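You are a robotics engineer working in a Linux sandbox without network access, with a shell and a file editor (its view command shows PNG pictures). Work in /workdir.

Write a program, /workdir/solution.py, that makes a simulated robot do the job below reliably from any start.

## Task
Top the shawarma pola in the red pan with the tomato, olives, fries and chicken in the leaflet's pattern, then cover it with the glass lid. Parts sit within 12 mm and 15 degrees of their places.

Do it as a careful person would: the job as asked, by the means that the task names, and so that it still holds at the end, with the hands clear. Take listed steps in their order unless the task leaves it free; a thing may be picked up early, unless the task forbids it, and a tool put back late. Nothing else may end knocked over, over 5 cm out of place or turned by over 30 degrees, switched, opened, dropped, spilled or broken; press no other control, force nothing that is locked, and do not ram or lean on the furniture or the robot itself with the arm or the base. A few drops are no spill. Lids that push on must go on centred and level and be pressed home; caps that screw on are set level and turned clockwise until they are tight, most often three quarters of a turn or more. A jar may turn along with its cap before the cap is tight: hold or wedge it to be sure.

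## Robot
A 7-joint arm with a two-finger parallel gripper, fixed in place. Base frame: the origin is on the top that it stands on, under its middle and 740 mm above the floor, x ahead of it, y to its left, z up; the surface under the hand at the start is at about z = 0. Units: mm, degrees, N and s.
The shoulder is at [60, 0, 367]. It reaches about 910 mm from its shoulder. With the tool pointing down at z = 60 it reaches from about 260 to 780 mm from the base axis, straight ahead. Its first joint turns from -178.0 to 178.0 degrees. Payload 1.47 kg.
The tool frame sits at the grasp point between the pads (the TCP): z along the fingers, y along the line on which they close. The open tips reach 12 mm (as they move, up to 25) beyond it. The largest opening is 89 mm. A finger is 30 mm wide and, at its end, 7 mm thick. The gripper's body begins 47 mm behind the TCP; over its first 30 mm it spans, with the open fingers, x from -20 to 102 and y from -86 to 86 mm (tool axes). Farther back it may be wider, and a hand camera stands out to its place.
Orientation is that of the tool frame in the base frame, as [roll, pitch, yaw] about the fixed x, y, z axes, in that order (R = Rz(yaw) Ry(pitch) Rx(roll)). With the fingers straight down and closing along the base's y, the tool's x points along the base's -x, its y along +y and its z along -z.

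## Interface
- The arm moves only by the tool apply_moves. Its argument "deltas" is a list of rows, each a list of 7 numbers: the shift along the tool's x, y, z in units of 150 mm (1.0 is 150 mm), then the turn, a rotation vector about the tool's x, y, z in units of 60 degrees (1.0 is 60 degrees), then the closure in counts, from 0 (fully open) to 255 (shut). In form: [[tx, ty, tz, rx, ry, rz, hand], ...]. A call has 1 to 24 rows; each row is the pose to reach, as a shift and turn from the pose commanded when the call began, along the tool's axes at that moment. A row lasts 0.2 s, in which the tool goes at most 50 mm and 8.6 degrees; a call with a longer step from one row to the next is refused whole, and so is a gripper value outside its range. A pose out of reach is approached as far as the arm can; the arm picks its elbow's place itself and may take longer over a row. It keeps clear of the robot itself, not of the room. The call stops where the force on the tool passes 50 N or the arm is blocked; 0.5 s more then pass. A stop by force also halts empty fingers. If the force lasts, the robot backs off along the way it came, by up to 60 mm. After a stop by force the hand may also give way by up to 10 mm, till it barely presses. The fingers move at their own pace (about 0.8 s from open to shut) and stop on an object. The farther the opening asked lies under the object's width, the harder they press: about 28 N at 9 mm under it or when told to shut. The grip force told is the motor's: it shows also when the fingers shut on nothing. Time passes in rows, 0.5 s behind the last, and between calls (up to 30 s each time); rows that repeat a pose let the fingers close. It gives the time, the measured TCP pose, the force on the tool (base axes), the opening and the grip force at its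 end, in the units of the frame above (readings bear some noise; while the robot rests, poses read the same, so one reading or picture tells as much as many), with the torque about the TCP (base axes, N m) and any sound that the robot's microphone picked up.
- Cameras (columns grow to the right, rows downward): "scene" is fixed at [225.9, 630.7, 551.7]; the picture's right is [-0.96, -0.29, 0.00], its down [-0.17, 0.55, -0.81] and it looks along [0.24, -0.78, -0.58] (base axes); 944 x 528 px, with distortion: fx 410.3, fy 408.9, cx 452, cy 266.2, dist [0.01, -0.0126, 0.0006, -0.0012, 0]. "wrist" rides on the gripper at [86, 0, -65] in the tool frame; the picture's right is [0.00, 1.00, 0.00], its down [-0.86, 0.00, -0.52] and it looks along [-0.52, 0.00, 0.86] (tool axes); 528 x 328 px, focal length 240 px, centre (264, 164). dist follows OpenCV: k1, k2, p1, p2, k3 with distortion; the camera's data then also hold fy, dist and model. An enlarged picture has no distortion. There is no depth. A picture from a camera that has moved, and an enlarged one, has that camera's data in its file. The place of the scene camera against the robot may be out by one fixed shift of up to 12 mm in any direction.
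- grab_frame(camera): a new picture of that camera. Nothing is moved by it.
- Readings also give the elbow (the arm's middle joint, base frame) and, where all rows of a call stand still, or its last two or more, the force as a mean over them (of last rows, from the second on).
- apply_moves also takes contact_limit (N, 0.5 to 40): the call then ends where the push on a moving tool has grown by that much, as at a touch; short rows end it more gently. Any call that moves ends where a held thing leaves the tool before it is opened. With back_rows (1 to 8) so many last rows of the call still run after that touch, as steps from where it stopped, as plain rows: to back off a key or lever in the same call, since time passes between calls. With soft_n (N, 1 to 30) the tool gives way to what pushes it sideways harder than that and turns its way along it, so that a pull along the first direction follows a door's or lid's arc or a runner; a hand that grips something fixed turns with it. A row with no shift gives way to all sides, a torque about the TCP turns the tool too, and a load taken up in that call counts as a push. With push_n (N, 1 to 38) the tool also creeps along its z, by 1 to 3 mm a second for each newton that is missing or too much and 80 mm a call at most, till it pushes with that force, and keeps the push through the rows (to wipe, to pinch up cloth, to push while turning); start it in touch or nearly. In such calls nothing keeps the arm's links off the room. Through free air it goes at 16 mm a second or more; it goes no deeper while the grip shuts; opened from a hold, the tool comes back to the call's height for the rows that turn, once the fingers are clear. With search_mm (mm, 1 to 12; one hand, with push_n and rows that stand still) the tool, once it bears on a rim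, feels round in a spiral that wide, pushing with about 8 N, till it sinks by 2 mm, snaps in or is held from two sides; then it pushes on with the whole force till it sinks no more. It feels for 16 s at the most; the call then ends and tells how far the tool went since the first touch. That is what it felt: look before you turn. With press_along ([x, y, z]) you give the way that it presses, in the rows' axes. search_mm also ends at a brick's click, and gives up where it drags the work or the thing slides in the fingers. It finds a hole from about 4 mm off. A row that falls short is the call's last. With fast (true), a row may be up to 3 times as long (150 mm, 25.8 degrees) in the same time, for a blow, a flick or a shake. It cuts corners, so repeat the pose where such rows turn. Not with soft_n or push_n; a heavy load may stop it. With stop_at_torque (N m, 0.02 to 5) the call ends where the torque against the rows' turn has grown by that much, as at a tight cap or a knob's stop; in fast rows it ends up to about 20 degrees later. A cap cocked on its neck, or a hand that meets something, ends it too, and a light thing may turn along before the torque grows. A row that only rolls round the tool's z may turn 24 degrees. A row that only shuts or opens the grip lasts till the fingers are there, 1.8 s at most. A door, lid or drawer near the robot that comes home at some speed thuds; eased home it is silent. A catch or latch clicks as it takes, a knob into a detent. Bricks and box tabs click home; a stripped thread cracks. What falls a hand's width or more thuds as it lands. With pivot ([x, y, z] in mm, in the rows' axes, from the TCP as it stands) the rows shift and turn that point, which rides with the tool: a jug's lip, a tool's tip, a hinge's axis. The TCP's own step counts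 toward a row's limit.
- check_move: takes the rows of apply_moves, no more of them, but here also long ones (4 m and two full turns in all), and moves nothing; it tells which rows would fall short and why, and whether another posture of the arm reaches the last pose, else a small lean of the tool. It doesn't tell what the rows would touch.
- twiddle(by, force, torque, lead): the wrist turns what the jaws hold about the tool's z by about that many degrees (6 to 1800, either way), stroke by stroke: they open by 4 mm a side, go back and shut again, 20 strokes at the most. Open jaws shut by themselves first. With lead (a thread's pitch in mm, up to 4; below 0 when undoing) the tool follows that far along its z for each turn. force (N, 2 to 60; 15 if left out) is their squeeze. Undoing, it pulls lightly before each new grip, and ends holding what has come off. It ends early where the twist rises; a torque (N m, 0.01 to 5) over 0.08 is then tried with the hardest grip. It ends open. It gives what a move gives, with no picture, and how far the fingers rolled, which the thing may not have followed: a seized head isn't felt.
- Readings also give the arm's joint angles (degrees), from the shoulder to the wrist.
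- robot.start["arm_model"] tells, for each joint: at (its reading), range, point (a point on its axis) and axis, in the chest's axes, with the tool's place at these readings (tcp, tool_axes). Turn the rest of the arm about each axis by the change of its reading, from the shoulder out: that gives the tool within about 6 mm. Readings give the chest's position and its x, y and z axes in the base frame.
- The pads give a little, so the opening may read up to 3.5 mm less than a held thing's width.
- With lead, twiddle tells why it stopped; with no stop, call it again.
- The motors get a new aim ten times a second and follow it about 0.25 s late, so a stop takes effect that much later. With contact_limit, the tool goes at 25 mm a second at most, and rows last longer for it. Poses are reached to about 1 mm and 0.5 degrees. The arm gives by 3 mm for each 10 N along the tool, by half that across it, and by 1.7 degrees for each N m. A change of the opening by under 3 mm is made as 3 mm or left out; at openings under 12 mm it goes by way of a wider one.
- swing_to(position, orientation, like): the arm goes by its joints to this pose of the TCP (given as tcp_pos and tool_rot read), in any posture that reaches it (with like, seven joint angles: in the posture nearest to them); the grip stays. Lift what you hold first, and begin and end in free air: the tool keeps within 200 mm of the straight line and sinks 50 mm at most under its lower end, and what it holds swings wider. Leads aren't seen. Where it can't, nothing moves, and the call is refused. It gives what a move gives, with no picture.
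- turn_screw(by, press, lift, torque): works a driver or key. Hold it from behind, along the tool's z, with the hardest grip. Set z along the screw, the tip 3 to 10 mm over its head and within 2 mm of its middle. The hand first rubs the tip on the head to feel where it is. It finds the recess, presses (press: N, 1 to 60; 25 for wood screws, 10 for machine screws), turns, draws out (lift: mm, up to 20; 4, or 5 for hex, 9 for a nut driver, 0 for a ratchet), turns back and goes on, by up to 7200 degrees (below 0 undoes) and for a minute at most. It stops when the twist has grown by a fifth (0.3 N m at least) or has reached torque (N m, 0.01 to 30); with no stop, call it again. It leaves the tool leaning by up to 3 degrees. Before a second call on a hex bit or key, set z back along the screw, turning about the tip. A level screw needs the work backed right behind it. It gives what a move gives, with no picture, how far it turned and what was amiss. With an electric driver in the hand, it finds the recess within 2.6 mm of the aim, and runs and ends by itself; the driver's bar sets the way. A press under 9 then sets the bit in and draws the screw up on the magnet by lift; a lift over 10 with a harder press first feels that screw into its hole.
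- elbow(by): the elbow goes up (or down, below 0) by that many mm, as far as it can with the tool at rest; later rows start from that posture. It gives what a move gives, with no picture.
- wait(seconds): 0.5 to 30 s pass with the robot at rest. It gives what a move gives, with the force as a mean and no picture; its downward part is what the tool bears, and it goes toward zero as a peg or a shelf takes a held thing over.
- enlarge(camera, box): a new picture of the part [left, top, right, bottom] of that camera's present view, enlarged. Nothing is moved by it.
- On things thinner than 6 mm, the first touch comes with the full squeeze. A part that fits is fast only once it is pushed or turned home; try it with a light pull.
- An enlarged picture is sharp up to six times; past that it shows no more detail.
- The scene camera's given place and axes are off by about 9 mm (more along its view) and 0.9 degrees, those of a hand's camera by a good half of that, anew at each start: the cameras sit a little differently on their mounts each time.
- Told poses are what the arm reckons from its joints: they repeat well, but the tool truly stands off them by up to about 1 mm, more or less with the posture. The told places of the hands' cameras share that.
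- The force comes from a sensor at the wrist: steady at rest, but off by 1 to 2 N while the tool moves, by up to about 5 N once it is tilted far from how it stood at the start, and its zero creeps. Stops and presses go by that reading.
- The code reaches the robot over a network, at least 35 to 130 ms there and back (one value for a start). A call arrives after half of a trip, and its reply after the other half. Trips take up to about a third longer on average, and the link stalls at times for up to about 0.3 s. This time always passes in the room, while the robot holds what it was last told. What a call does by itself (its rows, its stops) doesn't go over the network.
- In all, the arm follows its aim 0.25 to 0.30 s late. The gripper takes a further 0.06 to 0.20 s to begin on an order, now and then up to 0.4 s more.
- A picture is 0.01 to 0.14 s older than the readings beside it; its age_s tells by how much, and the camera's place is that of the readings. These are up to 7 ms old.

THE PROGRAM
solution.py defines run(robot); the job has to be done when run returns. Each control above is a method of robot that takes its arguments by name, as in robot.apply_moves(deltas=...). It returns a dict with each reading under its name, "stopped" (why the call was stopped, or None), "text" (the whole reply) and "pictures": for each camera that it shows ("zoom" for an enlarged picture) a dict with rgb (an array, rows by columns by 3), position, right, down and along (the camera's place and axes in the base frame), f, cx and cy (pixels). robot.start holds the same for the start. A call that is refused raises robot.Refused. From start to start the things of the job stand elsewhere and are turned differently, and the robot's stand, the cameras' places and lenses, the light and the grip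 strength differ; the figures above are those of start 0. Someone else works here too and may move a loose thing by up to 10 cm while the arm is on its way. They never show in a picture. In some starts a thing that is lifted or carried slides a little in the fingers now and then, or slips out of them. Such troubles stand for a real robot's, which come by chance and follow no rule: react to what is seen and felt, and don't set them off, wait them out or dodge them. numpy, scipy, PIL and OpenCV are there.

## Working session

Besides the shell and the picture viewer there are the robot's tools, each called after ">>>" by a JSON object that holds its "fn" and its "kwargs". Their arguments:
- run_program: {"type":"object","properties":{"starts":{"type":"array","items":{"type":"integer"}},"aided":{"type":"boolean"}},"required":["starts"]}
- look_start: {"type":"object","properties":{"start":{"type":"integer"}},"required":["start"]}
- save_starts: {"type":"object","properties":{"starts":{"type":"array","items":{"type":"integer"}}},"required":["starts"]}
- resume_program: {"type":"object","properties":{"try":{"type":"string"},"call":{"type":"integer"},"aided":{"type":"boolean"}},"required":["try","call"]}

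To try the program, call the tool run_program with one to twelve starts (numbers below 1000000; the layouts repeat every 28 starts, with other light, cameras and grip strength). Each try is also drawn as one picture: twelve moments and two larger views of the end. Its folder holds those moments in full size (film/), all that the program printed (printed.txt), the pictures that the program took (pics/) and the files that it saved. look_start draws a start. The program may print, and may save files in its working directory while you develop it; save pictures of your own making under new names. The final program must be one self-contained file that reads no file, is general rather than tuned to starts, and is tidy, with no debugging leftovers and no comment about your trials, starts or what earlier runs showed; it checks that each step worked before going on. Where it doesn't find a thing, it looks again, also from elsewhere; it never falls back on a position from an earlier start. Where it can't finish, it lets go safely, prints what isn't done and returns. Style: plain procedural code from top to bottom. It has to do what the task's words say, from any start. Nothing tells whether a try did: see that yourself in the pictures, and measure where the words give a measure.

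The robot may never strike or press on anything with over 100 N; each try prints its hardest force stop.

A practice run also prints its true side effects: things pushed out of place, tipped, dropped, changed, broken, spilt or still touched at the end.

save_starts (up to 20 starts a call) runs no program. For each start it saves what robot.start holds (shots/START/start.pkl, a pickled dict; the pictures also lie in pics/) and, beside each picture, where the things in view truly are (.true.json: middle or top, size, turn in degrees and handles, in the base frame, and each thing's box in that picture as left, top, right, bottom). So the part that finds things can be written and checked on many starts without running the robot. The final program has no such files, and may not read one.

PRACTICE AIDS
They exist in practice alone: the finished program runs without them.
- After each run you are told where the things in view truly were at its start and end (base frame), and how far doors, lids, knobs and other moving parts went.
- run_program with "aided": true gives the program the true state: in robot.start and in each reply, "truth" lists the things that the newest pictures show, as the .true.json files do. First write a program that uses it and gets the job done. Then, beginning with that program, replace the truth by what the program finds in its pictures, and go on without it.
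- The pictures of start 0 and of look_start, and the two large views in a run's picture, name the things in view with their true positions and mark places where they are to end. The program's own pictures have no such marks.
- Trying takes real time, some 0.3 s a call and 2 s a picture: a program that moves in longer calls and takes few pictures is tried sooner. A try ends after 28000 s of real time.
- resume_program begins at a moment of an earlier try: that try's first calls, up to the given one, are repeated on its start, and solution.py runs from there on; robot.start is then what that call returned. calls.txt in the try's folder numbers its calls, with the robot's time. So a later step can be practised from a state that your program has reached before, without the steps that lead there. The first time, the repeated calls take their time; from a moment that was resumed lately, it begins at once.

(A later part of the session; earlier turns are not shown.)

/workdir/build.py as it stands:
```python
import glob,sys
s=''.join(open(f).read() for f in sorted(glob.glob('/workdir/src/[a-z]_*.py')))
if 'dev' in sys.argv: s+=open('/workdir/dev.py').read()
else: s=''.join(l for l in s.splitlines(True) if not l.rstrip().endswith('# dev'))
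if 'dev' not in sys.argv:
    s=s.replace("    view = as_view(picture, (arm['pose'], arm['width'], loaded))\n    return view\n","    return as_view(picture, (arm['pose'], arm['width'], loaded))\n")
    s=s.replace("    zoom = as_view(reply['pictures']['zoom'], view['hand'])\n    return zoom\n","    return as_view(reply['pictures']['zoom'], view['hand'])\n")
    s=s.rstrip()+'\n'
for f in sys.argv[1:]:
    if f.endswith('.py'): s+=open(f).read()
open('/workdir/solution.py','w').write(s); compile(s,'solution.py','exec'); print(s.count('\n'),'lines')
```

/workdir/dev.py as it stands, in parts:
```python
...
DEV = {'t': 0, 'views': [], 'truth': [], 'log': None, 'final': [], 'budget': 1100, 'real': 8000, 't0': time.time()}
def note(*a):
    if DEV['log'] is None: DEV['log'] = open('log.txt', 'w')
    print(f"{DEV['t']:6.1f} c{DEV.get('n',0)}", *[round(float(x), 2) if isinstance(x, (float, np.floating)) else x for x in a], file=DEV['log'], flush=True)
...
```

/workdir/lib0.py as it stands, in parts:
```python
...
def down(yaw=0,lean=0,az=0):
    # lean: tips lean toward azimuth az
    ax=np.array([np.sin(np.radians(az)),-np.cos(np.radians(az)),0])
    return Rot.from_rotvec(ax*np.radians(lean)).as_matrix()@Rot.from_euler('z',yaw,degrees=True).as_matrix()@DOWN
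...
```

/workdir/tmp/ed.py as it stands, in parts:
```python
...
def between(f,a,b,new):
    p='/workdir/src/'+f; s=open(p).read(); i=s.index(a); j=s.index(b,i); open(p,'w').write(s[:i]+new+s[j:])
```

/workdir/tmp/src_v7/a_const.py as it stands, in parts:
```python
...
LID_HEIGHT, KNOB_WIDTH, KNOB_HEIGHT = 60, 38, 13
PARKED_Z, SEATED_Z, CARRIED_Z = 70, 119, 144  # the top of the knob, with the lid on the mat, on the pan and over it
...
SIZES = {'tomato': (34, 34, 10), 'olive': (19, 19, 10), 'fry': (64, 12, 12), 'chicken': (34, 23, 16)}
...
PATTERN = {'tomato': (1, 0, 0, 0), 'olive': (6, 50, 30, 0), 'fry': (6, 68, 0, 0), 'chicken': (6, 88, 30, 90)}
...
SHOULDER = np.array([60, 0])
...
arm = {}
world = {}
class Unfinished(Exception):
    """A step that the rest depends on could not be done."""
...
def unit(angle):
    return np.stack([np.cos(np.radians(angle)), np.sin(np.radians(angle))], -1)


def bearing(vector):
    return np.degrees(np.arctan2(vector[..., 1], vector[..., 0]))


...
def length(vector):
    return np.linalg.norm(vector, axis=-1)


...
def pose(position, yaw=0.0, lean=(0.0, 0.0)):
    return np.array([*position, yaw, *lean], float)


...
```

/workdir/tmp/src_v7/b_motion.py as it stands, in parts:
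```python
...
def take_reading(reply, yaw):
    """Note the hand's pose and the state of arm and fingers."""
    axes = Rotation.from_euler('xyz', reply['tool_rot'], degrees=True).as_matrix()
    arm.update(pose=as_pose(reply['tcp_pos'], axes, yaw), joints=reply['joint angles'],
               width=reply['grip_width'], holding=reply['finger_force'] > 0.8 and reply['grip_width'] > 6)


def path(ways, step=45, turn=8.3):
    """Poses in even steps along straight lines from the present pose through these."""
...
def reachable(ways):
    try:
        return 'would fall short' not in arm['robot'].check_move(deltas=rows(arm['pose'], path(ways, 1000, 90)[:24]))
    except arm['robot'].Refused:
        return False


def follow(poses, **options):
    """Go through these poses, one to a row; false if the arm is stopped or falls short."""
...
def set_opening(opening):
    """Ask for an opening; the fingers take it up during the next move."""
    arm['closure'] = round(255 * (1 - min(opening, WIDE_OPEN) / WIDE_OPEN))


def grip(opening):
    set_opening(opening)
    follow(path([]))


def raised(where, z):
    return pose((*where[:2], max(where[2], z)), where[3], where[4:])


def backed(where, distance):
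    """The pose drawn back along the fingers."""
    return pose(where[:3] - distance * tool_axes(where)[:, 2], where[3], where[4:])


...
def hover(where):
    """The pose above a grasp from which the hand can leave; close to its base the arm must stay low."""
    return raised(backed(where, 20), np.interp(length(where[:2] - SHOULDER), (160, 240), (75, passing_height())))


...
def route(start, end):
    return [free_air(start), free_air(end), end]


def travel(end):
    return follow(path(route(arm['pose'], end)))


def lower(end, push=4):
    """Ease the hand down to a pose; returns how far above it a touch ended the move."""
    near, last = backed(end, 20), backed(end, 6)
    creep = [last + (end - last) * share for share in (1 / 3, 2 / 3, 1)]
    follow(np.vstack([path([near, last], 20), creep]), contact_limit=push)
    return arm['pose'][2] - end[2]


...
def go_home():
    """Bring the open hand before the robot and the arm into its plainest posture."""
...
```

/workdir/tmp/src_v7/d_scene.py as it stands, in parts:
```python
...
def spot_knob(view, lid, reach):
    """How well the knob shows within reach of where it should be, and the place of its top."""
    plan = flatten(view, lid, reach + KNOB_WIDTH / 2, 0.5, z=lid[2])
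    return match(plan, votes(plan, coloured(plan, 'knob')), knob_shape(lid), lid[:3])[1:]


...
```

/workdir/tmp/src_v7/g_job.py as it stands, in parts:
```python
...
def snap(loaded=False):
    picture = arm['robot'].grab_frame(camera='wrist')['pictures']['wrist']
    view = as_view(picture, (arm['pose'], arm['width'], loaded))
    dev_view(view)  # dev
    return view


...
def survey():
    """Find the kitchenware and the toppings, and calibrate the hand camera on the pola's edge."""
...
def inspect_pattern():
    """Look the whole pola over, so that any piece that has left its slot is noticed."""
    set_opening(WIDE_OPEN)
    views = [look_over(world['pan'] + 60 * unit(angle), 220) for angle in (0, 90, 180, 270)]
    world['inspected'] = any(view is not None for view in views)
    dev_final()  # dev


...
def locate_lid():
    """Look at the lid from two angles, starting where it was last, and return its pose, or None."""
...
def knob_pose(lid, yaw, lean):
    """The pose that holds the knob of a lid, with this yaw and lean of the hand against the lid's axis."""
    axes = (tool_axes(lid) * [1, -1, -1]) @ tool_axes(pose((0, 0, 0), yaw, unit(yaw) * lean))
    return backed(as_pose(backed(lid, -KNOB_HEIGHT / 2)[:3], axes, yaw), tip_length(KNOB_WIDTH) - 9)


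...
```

```bash
cd /workdir && cat > tmp/e53.py <<'EOF'
from ed import *
between('g_job.py','def land_lid(drop):','# ---------------------------------------------------------------- the job','''def lid_way(goal, hold):
    """The poses that hold the lid where it is, level above that, above a goal and at the goal."""
    lid = world['lid']
    return [knob_pose(stage, *hold) for stage in (lid, pose((*lid[:2], CARRIED_Z)), raised(goal, CARRIED_Z), goal)]


def take_lid(goal):
    """Grip the lid's knob in a way that lets the lid reach a goal; returns the yaw and lean of that hold."""
    for lean in (40, 48, 55, 25, 10):
        hold = bearing(world['lid'][:2] - SHOULDER), lean
        way = lid_way(goal, hold)
        if reachable(route(arm['pose'], hover(way[0])) + way):
            break
    else:
        raise Unfinished('the lid is out of reach')
    set_opening(KNOB_WIDTH + 24)
    if travel(hover(way[0])) and lower(way[0]) < 4:
        grip(KNOB_WIDTH - 12)
    note('lid gripped', hold, way[0], arm['width'], DEV['grip'])  # dev
    return hold


def carry_lid(goal, hold):
    """Bring the held lid over a goal; returns the pose in which to set it down."""
    grasp, lifted, above, drop = lid_way(goal, hold)
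    dev_slip(lifted, above)  # dev
    arrived = follow(path([lifted, above], 15, 3)) and arm['holding']
    place = world['lid'][:2] + arm['pose'][:2] - lifted[:2]
    world['lid'] = pose((*place, goal[2] if arrived else SEATED_Z))
    if not arrived:
        note('LID LOST')  # dev
        return grasp
    share, knob = spot_knob(snap(), pose((*place, CARRIED_Z)), 15)
    note('held knob', share, knob, world['lid'], 'hand', arm['pose'], 'drop', drop, [(t['centre'], t['tilt']) for t in DEV['truth'] if 'lid' in t['name']])  # dev
    # The fingers centre the knob between them, so it can only have slid along them.
    slid = (knob[:2] - place) @ unit(hold[0])
    if share > 0.3 and abs(slid) > 3:
        drop[:2] -= slid * unit(hold[0])
    return drop


def land_lid(drop):
    """Ease the lid down at a pose, if it is still held; returns how far above that pose the hand is."""
    if arm['holding']:
        above = max(arm['pose'][2], drop[2] + 15)
        follow(path([raised(arm['pose'], above), raised(drop, above)], 15))
        follow(path([drop - [0, 0, 15, 0, 0, 0]], 2), contact_limit=6)
        note('seated', drop[:2], arm['pose'] - drop, arm['width'])  # dev
    return arm['pose'][2] - drop[2]


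def seat_lid(drop):
    """Set the held lid down, a little to each side while its skirt lands on the rim; true if it is felt to sink in."""
    angles, landings = np.arange(0, 360, 60), []
    for aside in [(0, 0), *(3 * unit(angles)), *(5 * unit(angles + 30))]:
        aim = drop + [*aside, 0, 0, 0, 0]
        landings.append((land_lid(aim), aim))
        if landings[-1][0] < 1.7 or not arm['holding']:
            return arm['holding']
    land_lid(min(landings, key=lambda landing: landing[0])[1])
    return False


def cover():
    """Put the lid on the pan. If it does not sit well there, park it and inspect the pan before the next try."""
    parking, felt = None, False
    for tries in range(9):
        lid = locate_lid()
        if lid is None:
            raise Unfinished('the lid was not found')
        askew = max(abs(lid[2] - SEATED_Z), length(lid[4:]))
        note('lid at', lid, lid[:2] - world['pan'], 'askew', askew, 'felt', felt)  # dev
        if length(lid[:2] - world['pan']) < 6 and askew < (4 if felt else 1):
            return
        world['lid'], on_mat = lid, lid[2] < PARKED_Z + 8
        if on_mat:
            parking = lid
            top_pola()
        seat, may_park = pose((*world['pan'], SEATED_Z)), parking is not None and tries < 5
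        seating = on_mat or not may_park
        hold = take_lid(seat if seating else parking)
        felt = seating and arm['holding'] and seat_lid(carry_lid(seat, hold))
        if may_park and arm['holding'] and not felt:
            land_lid(carry_lid(parking, hold))
        grip(KNOB_WIDTH + 24)
        follow(path([backed(arm['pose'], 50)], 20))
        world['inspected'] = False
    raise Unfinished('the lid may not sit squarely on the pan')


''')
EOF
cd tmp && python3 e53.py && cd .. && cat > tmp/droptest3.py <<'EOF'


def top_pola():
    if not world['inspected']:
        inspect_pattern()
        note('INSPECTED pan', world['pan'])
def dev_slip(lifted, above):
    """first carry only: let the lid go on the way, or believe the pan elsewhere"""
    if DEV.get('slip') is None: return
    d = DEV.pop('slip'); way = (lifted - above)[:2] / length((lifted - above)[:2])
    there = above + np.r_[d * way + DEV['side'] * way[::-1] * [1, -1], 0, 0, 0, 0]
    follow(path([lifted, there], 15))
    grip(KNOB_WIDTH + 24)
    above[:] = lifted[:] = arm['pose']; note('DROPPED', d)
    raise Slip()
class Slip(Exception): pass
real_carry = carry_lid
def carry_lid(goal, hold):
    try: return real_carry(goal, hold)
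    except Slip:
        world['lid'] = pose((*(arm['pose'][:2] + [10 - 40, 0]), SEATED_Z)); return arm['pose']
def job(robot):
    joints = robot.start['joint angles']
    arm.update(robot=robot, closure=0, overhang=0)
    take_reading(robot.start, joints[0] + joints[2] - joints[6] - joints[4] * np.cos(np.radians(joints[5])))
    world.update({'camera error': np.zeros(6), 'white': np.zeros(3, np.float32), 'leaflet': None, 'lid': None,
                  'pieces': [], 'missed': [], 'tries': {kind: np.zeros(PATTERN[kind][0]) for kind in SIZES},
                  'turns': 0, 'inspected': True})
    rng = np.random.default_rng(int(abs(sum(robot.start['tcp_pos'])) * 10) + SALT)
    d = float(rng.choice([-1, -1, -1, 10, 22, 35, 55, 80, 120, 170, 220, 245]))
    survey()
    if d < 0:
        shift = rng.uniform(15, 90) * unit(rng.uniform(60, 300)); world['pan'] = world['pan'] + shift; print('pan believed off by', shift)
    else:
        DEV.update(slip=d, side=float(rng.uniform(-15, 15))); print('dropped at', d)
    DEV['budget'] = 380
    try: cover(); print('covered at', DEV['t'])
    except Unfinished as e: print('NOT DONE', e)
    go_home()
SALT = 1
EOF
python3 build.py dev tmp/droptest3.py
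```

```text
1630 lines
```

>>> {"fn": "run_program", "kwargs": {"starts": [0,17,3,25,21,1,4,5,7,8], "aided": true}}

```text
start 0: the program ran to its end; ended at 184 s after 116 calls; force stops 0; side effects: none; picture: runs/037_start0/film.png
truly, at the start (base frame, mm): red nonstick pan middle [553.0, -45.0, 38.0], turned -180.0 degrees; glass lid middle [843.0, -108.0, 40.0], turned 91.0 degrees; french fry middle [290.0, -327.0, 6.0], turned 123.0 degrees; chicken piece middle [383.0, 1.0, 18.0], turned -154.0 degrees; olive ring middle [413.0, 70.0, 15.0], turned 0.0 degrees; french fry middle [223.0, -180.0, 16.0], turned -175.0 degrees; chicken piece middle [273.0, -43.0, 18.0], turned 165.0 degrees; olive ring middle [362.0, -50.0, 15.0], turned -62.0 degrees; french fry middle [328.0, -138.0, 16.0], turned -179.0 degrees; chicken piece middle [198.0, -43.0, 18.0], turned 176.0 degrees; olive ring middle [313.0, 70.0, 15.0], turned 0.0 degrees; french fry middle [237.0, -144.0, 16.0], turned 177.0 degrees; chicken piece middle [271.0, 157.0, 8.0], turned -152.0 degrees; olive ring middle [250.0, 71.0, 15.0], turned 160.0 degrees; french fry middle [328.0, -96.0, 16.0], turned -176.0 degrees; chicken piece middle [273.0, 11.0, 18.0], turned -178.0 degrees
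truly, at the end (base frame, mm): red nonstick pan middle [553.0, -45.0, 38.0], turned 180.0 degrees; glass lid middle [552.0, -45.0, 89.0], turned 91.0 degrees; french fry middle [290.0, -327.0, 6.0], turned 123.0 degrees; chicken piece middle [383.0, 1.0, 18.0], turned -154.0 degrees; olive ring middle [413.0, 70.0, 15.0], turned 0.0 degrees; french fry middle [223.0, -180.0, 16.0], turned -175.0 degrees; chicken piece middle [273.0, -43.0, 18.0], turned 165.0 degrees; olive ring middle [362.0, -50.0, 15.0], turned -62.0 degrees; french fry middle [328.0, -138.0, 16.0], turned -179.0 degrees; chicken piece middle [198.0, -43.0, 18.0], turned 176.0 degrees; olive ring middle [313.0, 70.0, 15.0], turned 0.0 degrees; french fry middle [237.0, -144.0, 16.0], turned 177.0 degrees; chicken piece middle [271.0, 157.0, 8.0], turned -152.0 degrees; olive ring middle [250.0, 71.0, 15.0], turned 160.0 degrees; french fry middle [328.0, -96.0, 16.0], turned -176.0 degrees; chicken piece middle [273.0, 11.0, 18.0], turned -178.0 degrees
pan believed off by [-11.   62.4]
laid {'tomato': 0, 'olive': 0, 'fry': 0, 'chicken': 0} t 151.1
covered at 180.1

start 17: the program ran to its end; ended at 178 s after 115 calls; force stops 0; side effects: none; picture: runs/037_start17/film.png
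truly, at the start (base frame, mm): red nonstick pan middle [560.0, -31.0, 38.0], turned -180.0 degrees; glass lid middle [905.0, 26.0, 40.0], turned 22.0 degrees; french fry middle [329.0, -186.0, 16.0], turned -71.0 degrees; chicken piece middle [403.0, -43.0, 18.0], turned -152.0 degrees; olive ring middle [320.0, 133.0, 15.0], turned 180.0 degrees; french fry middle [231.0, -167.0, 16.0], turned -175.0 degrees; chicken piece middle [280.0, -30.0, 18.0], turned 165.0 degrees; olive ring middle [409.0, 83.0, 15.0], turned -6.0 degrees; french fry middle [336.0, -124.0, 16.0], turned -179.0 degrees; chicken piece middle [205.0, -30.0, 18.0], turned 176.0 degrees; olive ring middle [294.0, 61.0, 15.0], turned 172.0 degrees; french fry middle [231.0, -125.0, 16.0], turned -177.0 degrees; chicken piece middle [355.0, 25.0, 18.0], turned 168.0 degrees; olive ring middle [270.0, 95.0, 15.0], turned 0.0 degrees; french fry middle [336.0, -82.0, 16.0], turned -176.0 degrees; chicken piece middle [280.0, 24.0, 18.0], turned -178.0 degrees
truly, at the end (base frame, mm): red nonstick pan middle [560.0, -31.0, 38.0], turned -180.0 degrees; glass lid middle [559.0, -31.0, 89.0], turned 24.0 degrees; french fry middle [329.0, -186.0, 16.0], turned -71.0 degrees; chicken piece middle [403.0, -43.0, 18.0], turned -152.0 degrees; olive ring middle [320.0, 133.0, 15.0], turned 180.0 degrees; french fry middle [231.0, -167.0, 16.0], turned -175.0 degrees; chicken piece middle [281.0, -30.0, 18.0], turned 165.0 degrees; olive ring middle [409.0, 83.0, 15.0], turned -6.0 degrees; french fry middle [336.0, -124.0, 16.0], turned -179.0 degrees; chicken piece middle [206.0, -30.0, 18.0], turned 176.0 degrees; olive ring middle [294.0, 61.0, 15.0], turned 172.0 degrees; french fry middle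 [231.0, -125.0, 16.0], turned -177.0 degrees; chicken piece middle [355.0, 25.0, 18.0], turned 168.0 degrees; olive ring middle [270.0, 95.0, 15.0], turned 0.0 degrees; french fry middle [336.0, -82.0, 16.0], turned -176.0 degrees; chicken piece middle [280.0, 24.0, 18.0], turned -178.0 degrees
pan believed off by [-76.9  18.1]
laid {'tomato': 0, 'olive': 0, 'fry': 0, 'chicken': 0} t 145.5
covered at 173.1

start 3: the program ran to its end; ended at 133 s after 88 calls; force stops 0; side effects: none; picture: runs/037_start3/film.png
truly, at the start (base frame, mm): red nonstick pan middle [553.0, -45.0, 38.0], turned -180.0 degrees; glass lid middle [891.0, -67.0, 40.0], turned 175.0 degrees; french fry middle [244.0, -281.0, 6.0], turned -89.0 degrees; chicken piece middle [290.0, 120.0, 18.0], turned 169.0 degrees; olive ring middle [219.0, 133.0, 10.0], turned 176.0 degrees; french fry middle [223.0, -180.0, 16.0], turned -175.0 degrees; chicken piece middle [273.0, -43.0, 18.0], turned 165.0 degrees; olive ring middle [394.0, -45.0, 15.0], turned -149.0 degrees; french fry middle [306.0, -150.0, 16.0], turned 138.0 degrees; chicken piece middle [198.0, -43.0, 18.0], turned 176.0 degrees; olive ring middle [313.0, 70.0, 15.0], turned 0.0 degrees; french fry middle [223.0, -138.0, 16.0], turned -177.0 degrees; chicken piece middle [382.0, 33.0, 18.0], turned 11.0 degrees; olive ring middle [263.0, 82.0, 15.0], turned 0.0 degrees; french fry middle [328.0, -96.0, 16.0], turned -176.0 degrees; chicken piece middle [286.0, 25.0, 18.0], turned 96.0 degrees
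truly, at the end (base frame, mm): red nonstick pan middle [553.0, -45.0, 38.0], turned -180.0 degrees; glass lid middle [553.0, -45.0, 89.0], turned 175.0 degrees; french fry middle [244.0, -281.0, 6.0], turned -89.0 degrees; chicken piece middle [290.0, 120.0, 18.0], turned 169.0 degrees; olive ring middle [220.0, 133.0, 10.0], turned 174.0 degrees; french fry middle [223.0, -180.0, 16.0], turned -175.0 degrees; chicken piece middle [273.0, -43.0, 18.0], turned 165.0 degrees; olive ring middle [394.0, -45.0, 15.0], turned -149.0 degrees; french fry middle [306.0, -150.0, 16.0], turned 138.0 degrees; chicken piece middle [198.0, -43.0, 18.0], turned 176.0 degrees; olive ring middle [313.0, 70.0, 15.0], turned 0.0 degrees; french fry middle [223.0, -138.0, 16.0], turned -177.0 degrees; chicken piece middle [382.0, 33.0, 18.0], turned 11.0 degrees; olive ring middle [263.0, 82.0, 15.0], turned 0.0 degrees; french fry middle [328.0, -96.0, 16.0], turned -176.0 degrees; chicken piece middle [286.0, 25.0, 18.0], turned 96.0 degrees
dropped at 220.0
laid {'tomato': 0, 'olive': 0, 'fry': 0, 'chicken': 0} t 95.5
covered at 126.2

start 25: the program ran to its end; ended at 241 s after 156 calls; force stops 0; side effects: none; picture: runs/037_start25/film.png
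truly, at the start (base frame, mm): red nonstick pan middle [553.0, -45.0, 38.0], turned -180.0 degrees; glass lid middle [874.0, 6.0, 40.0], turned 177.0 degrees; french fry middle [301.0, -211.0, 16.0], turned -24.0 degrees; chicken piece middle [366.0, 75.0, 18.0], turned -69.0 degrees; olive ring middle [266.0, 134.0, 9.0], turned -71.0 degrees; french fry middle [223.0, -180.0, 16.0], turned -175.0 degrees; chicken piece middle [273.0, -43.0, 18.0], turned 165.0 degrees; olive ring middle [402.0, -39.0, 15.0], turned -155.0 degrees; french fry middle [328.0, -138.0, 16.0], turned -179.0 degrees; chicken piece middle [198.0, -43.0, 18.0], turned 176.0 degrees; olive ring middle [313.0, 70.0, 15.0], turned 0.0 degrees; french fry middle [223.0, -138.0, 16.0], turned -177.0 degrees; chicken piece middle [394.0, 12.0, 18.0], turned -106.0 degrees; olive ring middle [250.0, 20.0, 15.0], turned -42.0 degrees; french fry middle [328.0, -96.0, 16.0], turned -176.0 degrees; chicken piece middle [295.0, 23.0, 18.0], turned 120.0 degrees
truly, at the end (base frame, mm): red nonstick pan middle [553.0, -45.0, 38.0], turned -180.0 degrees; glass lid middle [553.0, -44.0, 89.0], turned 173.0 degrees; french fry middle [301.0, -211.0, 16.0], turned -24.0 degrees; chicken piece middle [366.0, 75.0, 18.0], turned -69.0 degrees; olive ring middle [266.0, 134.0, 9.0], turned -71.0 degrees; french fry middle [223.0, -180.0, 16.0], turned -175.0 degrees; chicken piece middle [273.0, -43.0, 18.0], turned 165.0 degrees; olive ring middle [402.0, -39.0, 15.0], turned -155.0 degrees; french fry middle [328.0, -138.0, 16.0], turned -179.0 degrees; chicken piece middle [198.0, -43.0, 18.0], turned 176.0 degrees; olive ring middle [313.0, 70.0, 15.0], turned 0.0 degrees; french fry middle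 [223.0, -138.0, 16.0], turned -177.0 degrees; chicken piece middle [394.0, 12.0, 18.0], turned -106.0 degrees; olive ring middle [250.0, 20.0, 15.0], turned -42.0 degrees; french fry middle [328.0, -96.0, 16.0], turned -176.0 degrees; chicken piece middle [295.0, 23.0, 18.0], turned 120.0 degrees
dropped at 80.0
laid {'tomato': 0, 'olive': 0, 'fry': 0, 'chicken': 0} t 109.1
laid {'tomato': 0, 'olive': 0, 'fry': 0, 'chicken': 0} t 209.8
covered at 236.1

start 21: the program ran to its end; ended at 191 s after 119 calls; force stops 0; side effects: none; picture: runs/037_start21/film.png
truly, at the start (base frame, mm): red nonstick pan middle [555.0, -54.0, 38.0], turned 179.0 degrees; glass lid middle [909.0, -17.0, 40.0], turned 85.0 degrees; french fry middle [293.0, -235.0, 13.0], turned 80.0 degrees; chicken piece middle [390.0, 3.0, 18.0], turned 126.0 degrees; olive ring middle [347.0, 13.0, 15.0], turned 174.0 degrees; french fry middle [222.0, -182.0, 16.0], turned -176.0 degrees; chicken piece middle [337.0, -51.0, 18.0], turned -88.0 degrees; olive ring middle [410.0, 47.0, 15.0], turned -1.0 degrees; french fry middle [328.0, -142.0, 16.0], turned 180.0 degrees; chicken piece middle [200.0, -44.0, 18.0], turned 174.0 degrees; olive ring middle [317.0, 86.0, 15.0], turned 41.0 degrees; french fry middle [223.0, -140.0, 16.0], turned -178.0 degrees; chicken piece middle [370.0, 128.0, 15.0], turned 127.0 degrees; olive ring middle [247.0, 113.0, 15.0], turned -49.0 degrees; french fry middle [329.0, -100.0, 16.0], turned -177.0 degrees; chicken piece middle [276.0, 8.0, 18.0], turned -180.0 degrees
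truly, at the end (base frame, mm): red nonstick pan middle [555.0, -54.0, 38.0], turned 179.0 degrees; glass lid middle [555.0, -53.0, 89.0], turned 83.0 degrees; french fry middle [293.0, -235.0, 13.0], turned 80.0 degrees; chicken piece middle [390.0, 3.0, 18.0], turned 126.0 degrees; olive ring middle [347.0, 13.0, 15.0], turned 174.0 degrees; french fry middle [222.0, -182.0, 16.0], turned -176.0 degrees; chicken piece middle [337.0, -51.0, 18.0], turned -88.0 degrees; olive ring middle [410.0, 47.0, 15.0], turned -1.0 degrees; french fry middle [328.0, -142.0, 16.0], turned 180.0 degrees; chicken piece middle [200.0, -44.0, 18.0], turned 174.0 degrees; olive ring middle [317.0, 86.0, 15.0], turned 41.0 degrees; french fry middle [223.0, -140.0, 16.0], turned -178.0 degrees; chicken piece middle [370.0, 128.0, 14.0], turned 127.0 degrees; olive ring middle [247.0, 113.0, 15.0], turned -49.0 degrees; french fry middle [329.0, -100.0, 16.0], turned -177.0 degrees; chicken piece middle [276.0, 8.0, 18.0], turned -180.0 degrees
pan believed off by [-50.8 -56.4]
laid {'tomato': 0, 'olive': 0, 'fry': 0, 'chicken': 0} t 159.2
covered at 185.3

start 1: the program ran to its end; ended at 191 s after 117 calls; force stops 0; side effects: none; picture: runs/037_start1/film.png
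truly, at the start (base frame, mm): red nonstick pan middle [553.0, -45.0, 38.0], turned -180.0 degrees; glass lid middle [843.0, -65.0, 40.0], turned 180.0 degrees; french fry middle [357.0, -207.0, 16.0], turned -152.0 degrees; chicken piece middle [393.0, -73.0, 18.0], turned 14.0 degrees; olive ring middle [349.0, -41.0, 15.0], turned 1.0 degrees; french fry middle [223.0, -180.0, 16.0], turned -175.0 degrees; chicken piece middle [288.0, -27.0, 18.0], turned -5.0 degrees; olive ring middle [397.0, 22.0, 15.0], turned -58.0 degrees; french fry middle [328.0, -138.0, 16.0], turned -179.0 degrees; chicken piece middle [214.0, -42.0, 18.0], turned 62.0 degrees; olive ring middle [273.0, 73.0, 15.0], turned 169.0 degrees; french fry middle [223.0, -138.0, 16.0], turned -177.0 degrees; chicken piece middle [394.0, -30.0, 18.0], turned -172.0 degrees; olive ring middle [264.0, 116.0, 15.0], turned -60.0 degrees; french fry middle [328.0, -96.0, 16.0], turned -176.0 degrees; chicken piece middle [322.0, 60.0, 18.0], turned -110.0 degrees
truly, at the end (base frame, mm): red nonstick pan middle [553.0, -45.0, 38.0], turned -180.0 degrees; glass lid middle [552.0, -46.0, 89.0], turned 180.0 degrees; french fry middle [357.0, -207.0, 16.0], turned -152.0 degrees; chicken piece middle [393.0, -73.0, 18.0], turned 14.0 degrees; olive ring middle [349.0, -41.0, 15.0], turned 1.0 degrees; french fry middle [223.0, -180.0, 16.0], turned -175.0 degrees; chicken piece middle [288.0, -27.0, 18.0], turned -5.0 degrees; olive ring middle [397.0, 22.0, 15.0], turned -58.0 degrees; french fry middle [328.0, -138.0, 16.0], turned -179.0 degrees; chicken piece middle [214.0, -42.0, 18.0], turned 62.0 degrees; olive ring middle [273.0, 73.0, 15.0], turned 169.0 degrees; french fry middle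 [223.0, -138.0, 16.0], turned -177.0 degrees; chicken piece middle [394.0, -30.0, 18.0], turned -172.0 degrees; olive ring middle [264.0, 116.0, 15.0], turned -60.0 degrees; french fry middle [328.0, -96.0, 16.0], turned -176.0 degrees; chicken piece middle [322.0, 60.0, 18.0], turned -110.0 degrees
pan believed off by [-60.4 -52.1]
laid {'tomato': 0, 'olive': 0, 'fry': 0, 'chicken': 0} t 153.7
covered at 184.2

start 4: the program ran to its end; ended at 136 s after 93 calls; force stops 0; side effects: none; picture: runs/037_start4/film.png
truly, at the start (base frame, mm): red nonstick pan middle [553.0, -45.0, 38.0], turned -180.0 degrees; glass lid middle [898.0, -85.0, 40.0], turned -4.0 degrees; french fry middle [294.0, -362.0, 6.0], turned 172.0 degrees; chicken piece middle [393.0, -75.0, 18.0], turned -1.0 degrees; olive ring middle [389.0, 139.0, 9.0], turned -178.0 degrees; french fry middle [223.0, -180.0, 16.0], turned -175.0 degrees; chicken piece middle [273.0, -43.0, 18.0], turned 165.0 degrees; olive ring middle [402.0, -14.0, 15.0], turned 64.0 degrees; french fry middle [328.0, -138.0, 16.0], turned -179.0 degrees; chicken piece middle [198.0, -43.0, 18.0], turned 176.0 degrees; olive ring middle [334.0, 89.0, 15.0], turned -10.0 degrees; french fry middle [223.0, -138.0, 16.0], turned -177.0 degrees; chicken piece middle [379.0, 30.0, 18.0], turned -168.0 degrees; olive ring middle [263.0, 82.0, 15.0], turned 0.0 degrees; french fry middle [332.0, -41.0, 16.0], turned 48.0 degrees; chicken piece middle [273.0, 11.0, 18.0], turned -178.0 degrees
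truly, at the end (base frame, mm): red nonstick pan middle [553.0, -45.0, 38.0], turned -180.0 degrees; glass lid middle [552.0, -46.0, 89.0], turned -4.0 degrees; french fry middle [294.0, -362.0, 6.0], turned 172.0 degrees; chicken piece middle [393.0, -75.0, 18.0], turned -1.0 degrees; olive ring middle [389.0, 139.0, 9.0], turned -178.0 degrees; french fry middle [223.0, -180.0, 16.0], turned -175.0 degrees; chicken piece middle [273.0, -43.0, 18.0], turned 165.0 degrees; olive ring middle [402.0, -14.0, 15.0], turned 64.0 degrees; french fry middle [328.0, -138.0, 16.0], turned -179.0 degrees; chicken piece middle [198.0, -43.0, 18.0], turned 176.0 degrees; olive ring middle [334.0, 89.0, 15.0], turned -10.0 degrees; french fry middle [223.0, -138.0, 16.0], turned -177.0 degrees; chicken piece middle [379.0, 30.0, 18.0], turned -168.0 degrees; olive ring middle [263.0, 82.0, 15.0], turned 0.0 degrees; french fry middle [332.0, -41.0, 16.0], turned 48.0 degrees; chicken piece middle [273.0, 11.0, 18.0], turned -178.0 degrees
dropped at 80.0
laid {'tomato': 0, 'olive': 0, 'fry': 0, 'chicken': 0} t 97.8
covered at 129.5

start 5: the program ran to its end; ended at 135 s after 88 calls; force stops 0; side effects: none; picture: runs/037_start5/film.png
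truly, at the start (base frame, mm): red nonstick pan middle [553.0, -45.0, 38.0], turned -180.0 degrees; glass lid middle [843.0, -65.0, 40.0], turned 180.0 degrees; french fry middle [289.0, -306.0, 6.0], turned 100.0 degrees; chicken piece middle [348.0, -43.0, 18.0], turned -180.0 degrees; olive ring middle [322.0, 134.0, 9.0], turned 0.0 degrees; french fry middle [249.0, -189.0, 16.0], turned -149.0 degrees; chicken piece middle [273.0, -43.0, 18.0], turned 165.0 degrees; olive ring middle [392.0, -46.0, 15.0], turned -98.0 degrees; french fry middle [328.0, -138.0, 16.0], turned -179.0 degrees; chicken piece middle [198.0, -43.0, 18.0], turned 176.0 degrees; olive ring middle [313.0, 70.0, 15.0], turned 0.0 degrees; french fry middle [223.0, -138.0, 16.0], turned -177.0 degrees; chicken piece middle [348.0, 11.0, 18.0], turned 168.0 degrees; olive ring middle [216.0, 120.0, 15.0], turned 168.0 degrees; french fry middle [328.0, -96.0, 16.0], turned -176.0 degrees; chicken piece middle [273.0, 11.0, 18.0], turned -178.0 degrees
truly, at the end (base frame, mm): red nonstick pan middle [553.0, -45.0, 38.0], turned -180.0 degrees; glass lid middle [552.0, -44.0, 89.0], turned -179.0 degrees; french fry middle [289.0, -306.0, 6.0], turned 100.0 degrees; chicken piece middle [348.0, -43.0, 18.0], turned -180.0 degrees; olive ring middle [322.0, 134.0, 9.0], turned 0.0 degrees; french fry middle [249.0, -189.0, 16.0], turned -149.0 degrees; chicken piece middle [273.0, -43.0, 18.0], turned 165.0 degrees; olive ring middle [392.0, -46.0, 15.0], turned -98.0 degrees; french fry middle [328.0, -138.0, 16.0], turned -179.0 degrees; chicken piece middle [198.0, -43.0, 18.0], turned 176.0 degrees; olive ring middle [313.0, 70.0, 15.0], turned 0.0 degrees; french fry middle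 [223.0, -138.0, 16.0], turned -177.0 degrees; chicken piece middle [348.0, 11.0, 18.0], turned 168.0 degrees; olive ring middle [216.0, 120.0, 15.0], turned 168.0 degrees; french fry middle [328.0, -96.0, 16.0], turned -176.0 degrees; chicken piece middle [273.0, 11.0, 18.0], turned -178.0 degrees
dropped at 120.0
laid {'tomato': 0, 'olive': 0, 'fry': 0, 'chicken': 0} t 101.9
covered at 130.3

start 7: the program ran to its end; ended at 130 s after 87 calls; force stops 0; side effects: none; picture: runs/037_start7/film.png
truly, at the start (base frame, mm): red nonstick pan middle [553.0, -45.0, 38.0], turned -180.0 degrees; glass lid middle [851.0, -93.0, 40.0], turned -176.0 degrees; french fry middle [264.0, -284.0, 6.0], turned 180.0 degrees; chicken piece middle [397.0, 5.0, 18.0], turned 86.0 degrees; olive ring middle [400.0, 119.0, 15.0], turned -164.0 degrees; french fry middle [223.0, -180.0, 16.0], turned -175.0 degrees; chicken piece middle [273.0, -43.0, 18.0], turned 165.0 degrees; olive ring middle [354.0, -57.0, 15.0], turned 28.0 degrees; french fry middle [314.0, -140.0, 16.0], turned -22.0 degrees; chicken piece middle [198.0, -43.0, 18.0], turned 176.0 degrees; olive ring middle [313.0, 70.0, 15.0], turned 0.0 degrees; french fry middle [232.0, -129.0, 16.0], turned -172.0 degrees; chicken piece middle [348.0, 11.0, 18.0], turned 168.0 degrees; olive ring middle [207.0, 120.0, 15.0], turned 137.0 degrees; french fry middle [328.0, -96.0, 16.0], turned -176.0 degrees; chicken piece middle [273.0, 11.0, 18.0], turned -178.0 degrees
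truly, at the end (base frame, mm): red nonstick pan middle [553.0, -45.0, 38.0], turned -180.0 degrees; glass lid middle [552.0, -44.0, 89.0], turned -176.0 degrees; french fry middle [264.0, -284.0, 6.0], turned 180.0 degrees; chicken piece middle [397.0, 5.0, 18.0], turned 86.0 degrees; olive ring middle [400.0, 119.0, 15.0], turned -164.0 degrees; french fry middle [223.0, -180.0, 16.0], turned -175.0 degrees; chicken piece middle [273.0, -43.0, 18.0], turned 165.0 degrees; olive ring middle [354.0, -57.0, 15.0], turned 28.0 degrees; french fry middle [314.0, -140.0, 16.0], turned -22.0 degrees; chicken piece middle [198.0, -43.0, 18.0], turned 176.0 degrees; olive ring middle [313.0, 70.0, 15.0], turned 0.0 degrees; french fry middle [232.0, -129.0, 16.0], turned -172.0 degrees; chicken piece middle [348.0, 11.0, 18.0], turned 168.0 degrees; olive ring middle [207.0, 120.0, 15.0], turned 137.0 degrees; french fry middle [328.0, -96.0, 16.0], turned -176.0 degrees; chicken piece middle [273.0, 11.0, 18.0], turned -178.0 degrees
dropped at 245.0
laid {'tomato': 0, 'olive': 0, 'fry': 0, 'chicken': 0} t 91.3
covered at 123.7

start 8: the program ran to its end; ended at 135 s after 94 calls; force stops 0; side effects: none; picture: runs/037_start8/film.png
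truly, at the start (base frame, mm): red nonstick pan middle [553.0, -45.0, 38.0], turned -180.0 degrees; glass lid middle [843.0, -65.0, 40.0], turned -180.0 degrees; french fry middle [309.0, -277.0, 6.0], turned -162.0 degrees; chicken piece middle [372.0, -35.0, 18.0], turned -152.0 degrees; olive ring middle [403.0, 84.0, 15.0], turned -51.0 degrees; french fry middle [223.0, -180.0, 16.0], turned -175.0 degrees; chicken piece middle [294.0, -46.0, 18.0], turned -128.0 degrees; olive ring middle [347.0, 139.0, 9.0], turned -178.0 degrees; french fry middle [307.0, -154.0, 16.0], turned 95.0 degrees; chicken piece middle [220.0, -50.0, 18.0], turned 134.0 degrees; olive ring middle [313.0, 70.0, 15.0], turned 0.0 degrees; french fry middle [223.0, -138.0, 16.0], turned -177.0 degrees; chicken piece middle [371.0, 35.0, 18.0], turned 70.0 degrees; olive ring middle [263.0, 82.0, 15.0], turned 0.0 degrees; french fry middle [328.0, -96.0, 16.0], turned -176.0 degrees; chicken piece middle [273.0, 11.0, 18.0], turned -178.0 degrees
truly, at the end (base frame, mm): red nonstick pan middle [553.0, -45.0, 38.0], turned -180.0 degrees; glass lid middle [551.0, -45.0, 89.0], turned -179.0 degrees; french fry middle [309.0, -277.0, 6.0], turned -162.0 degrees; chicken piece middle [372.0, -35.0, 18.0], turned -152.0 degrees; olive ring middle [403.0, 84.0, 15.0], turned -51.0 degrees; french fry middle [223.0, -180.0, 16.0], turned -175.0 degrees; chicken piece middle [294.0, -46.0, 18.0], turned -128.0 degrees; olive ring middle [347.0, 139.0, 9.0], turned -178.0 degrees; french fry middle [307.0, -154.0, 16.0], turned 95.0 degrees; chicken piece middle [220.0, -50.0, 18.0], turned 134.0 degrees; olive ring middle [313.0, 70.0, 15.0], turned 0.0 degrees; french fry middle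 [223.0, -138.0, 16.0], turned -177.0 degrees; chicken piece middle [371.0, 35.0, 18.0], turned 70.0 degrees; olive ring middle [263.0, 82.0, 15.0], turned 0.0 degrees; french fry middle [328.0, -96.0, 16.0], turned -176.0 degrees; chicken piece middle [273.0, 11.0, 18.0], turned -178.0 degrees
dropped at 170.0
laid {'tomato': 0, 'olive': 0, 'fry': 0, 'chicken': 0} t 102.9
covered at 129.5
```

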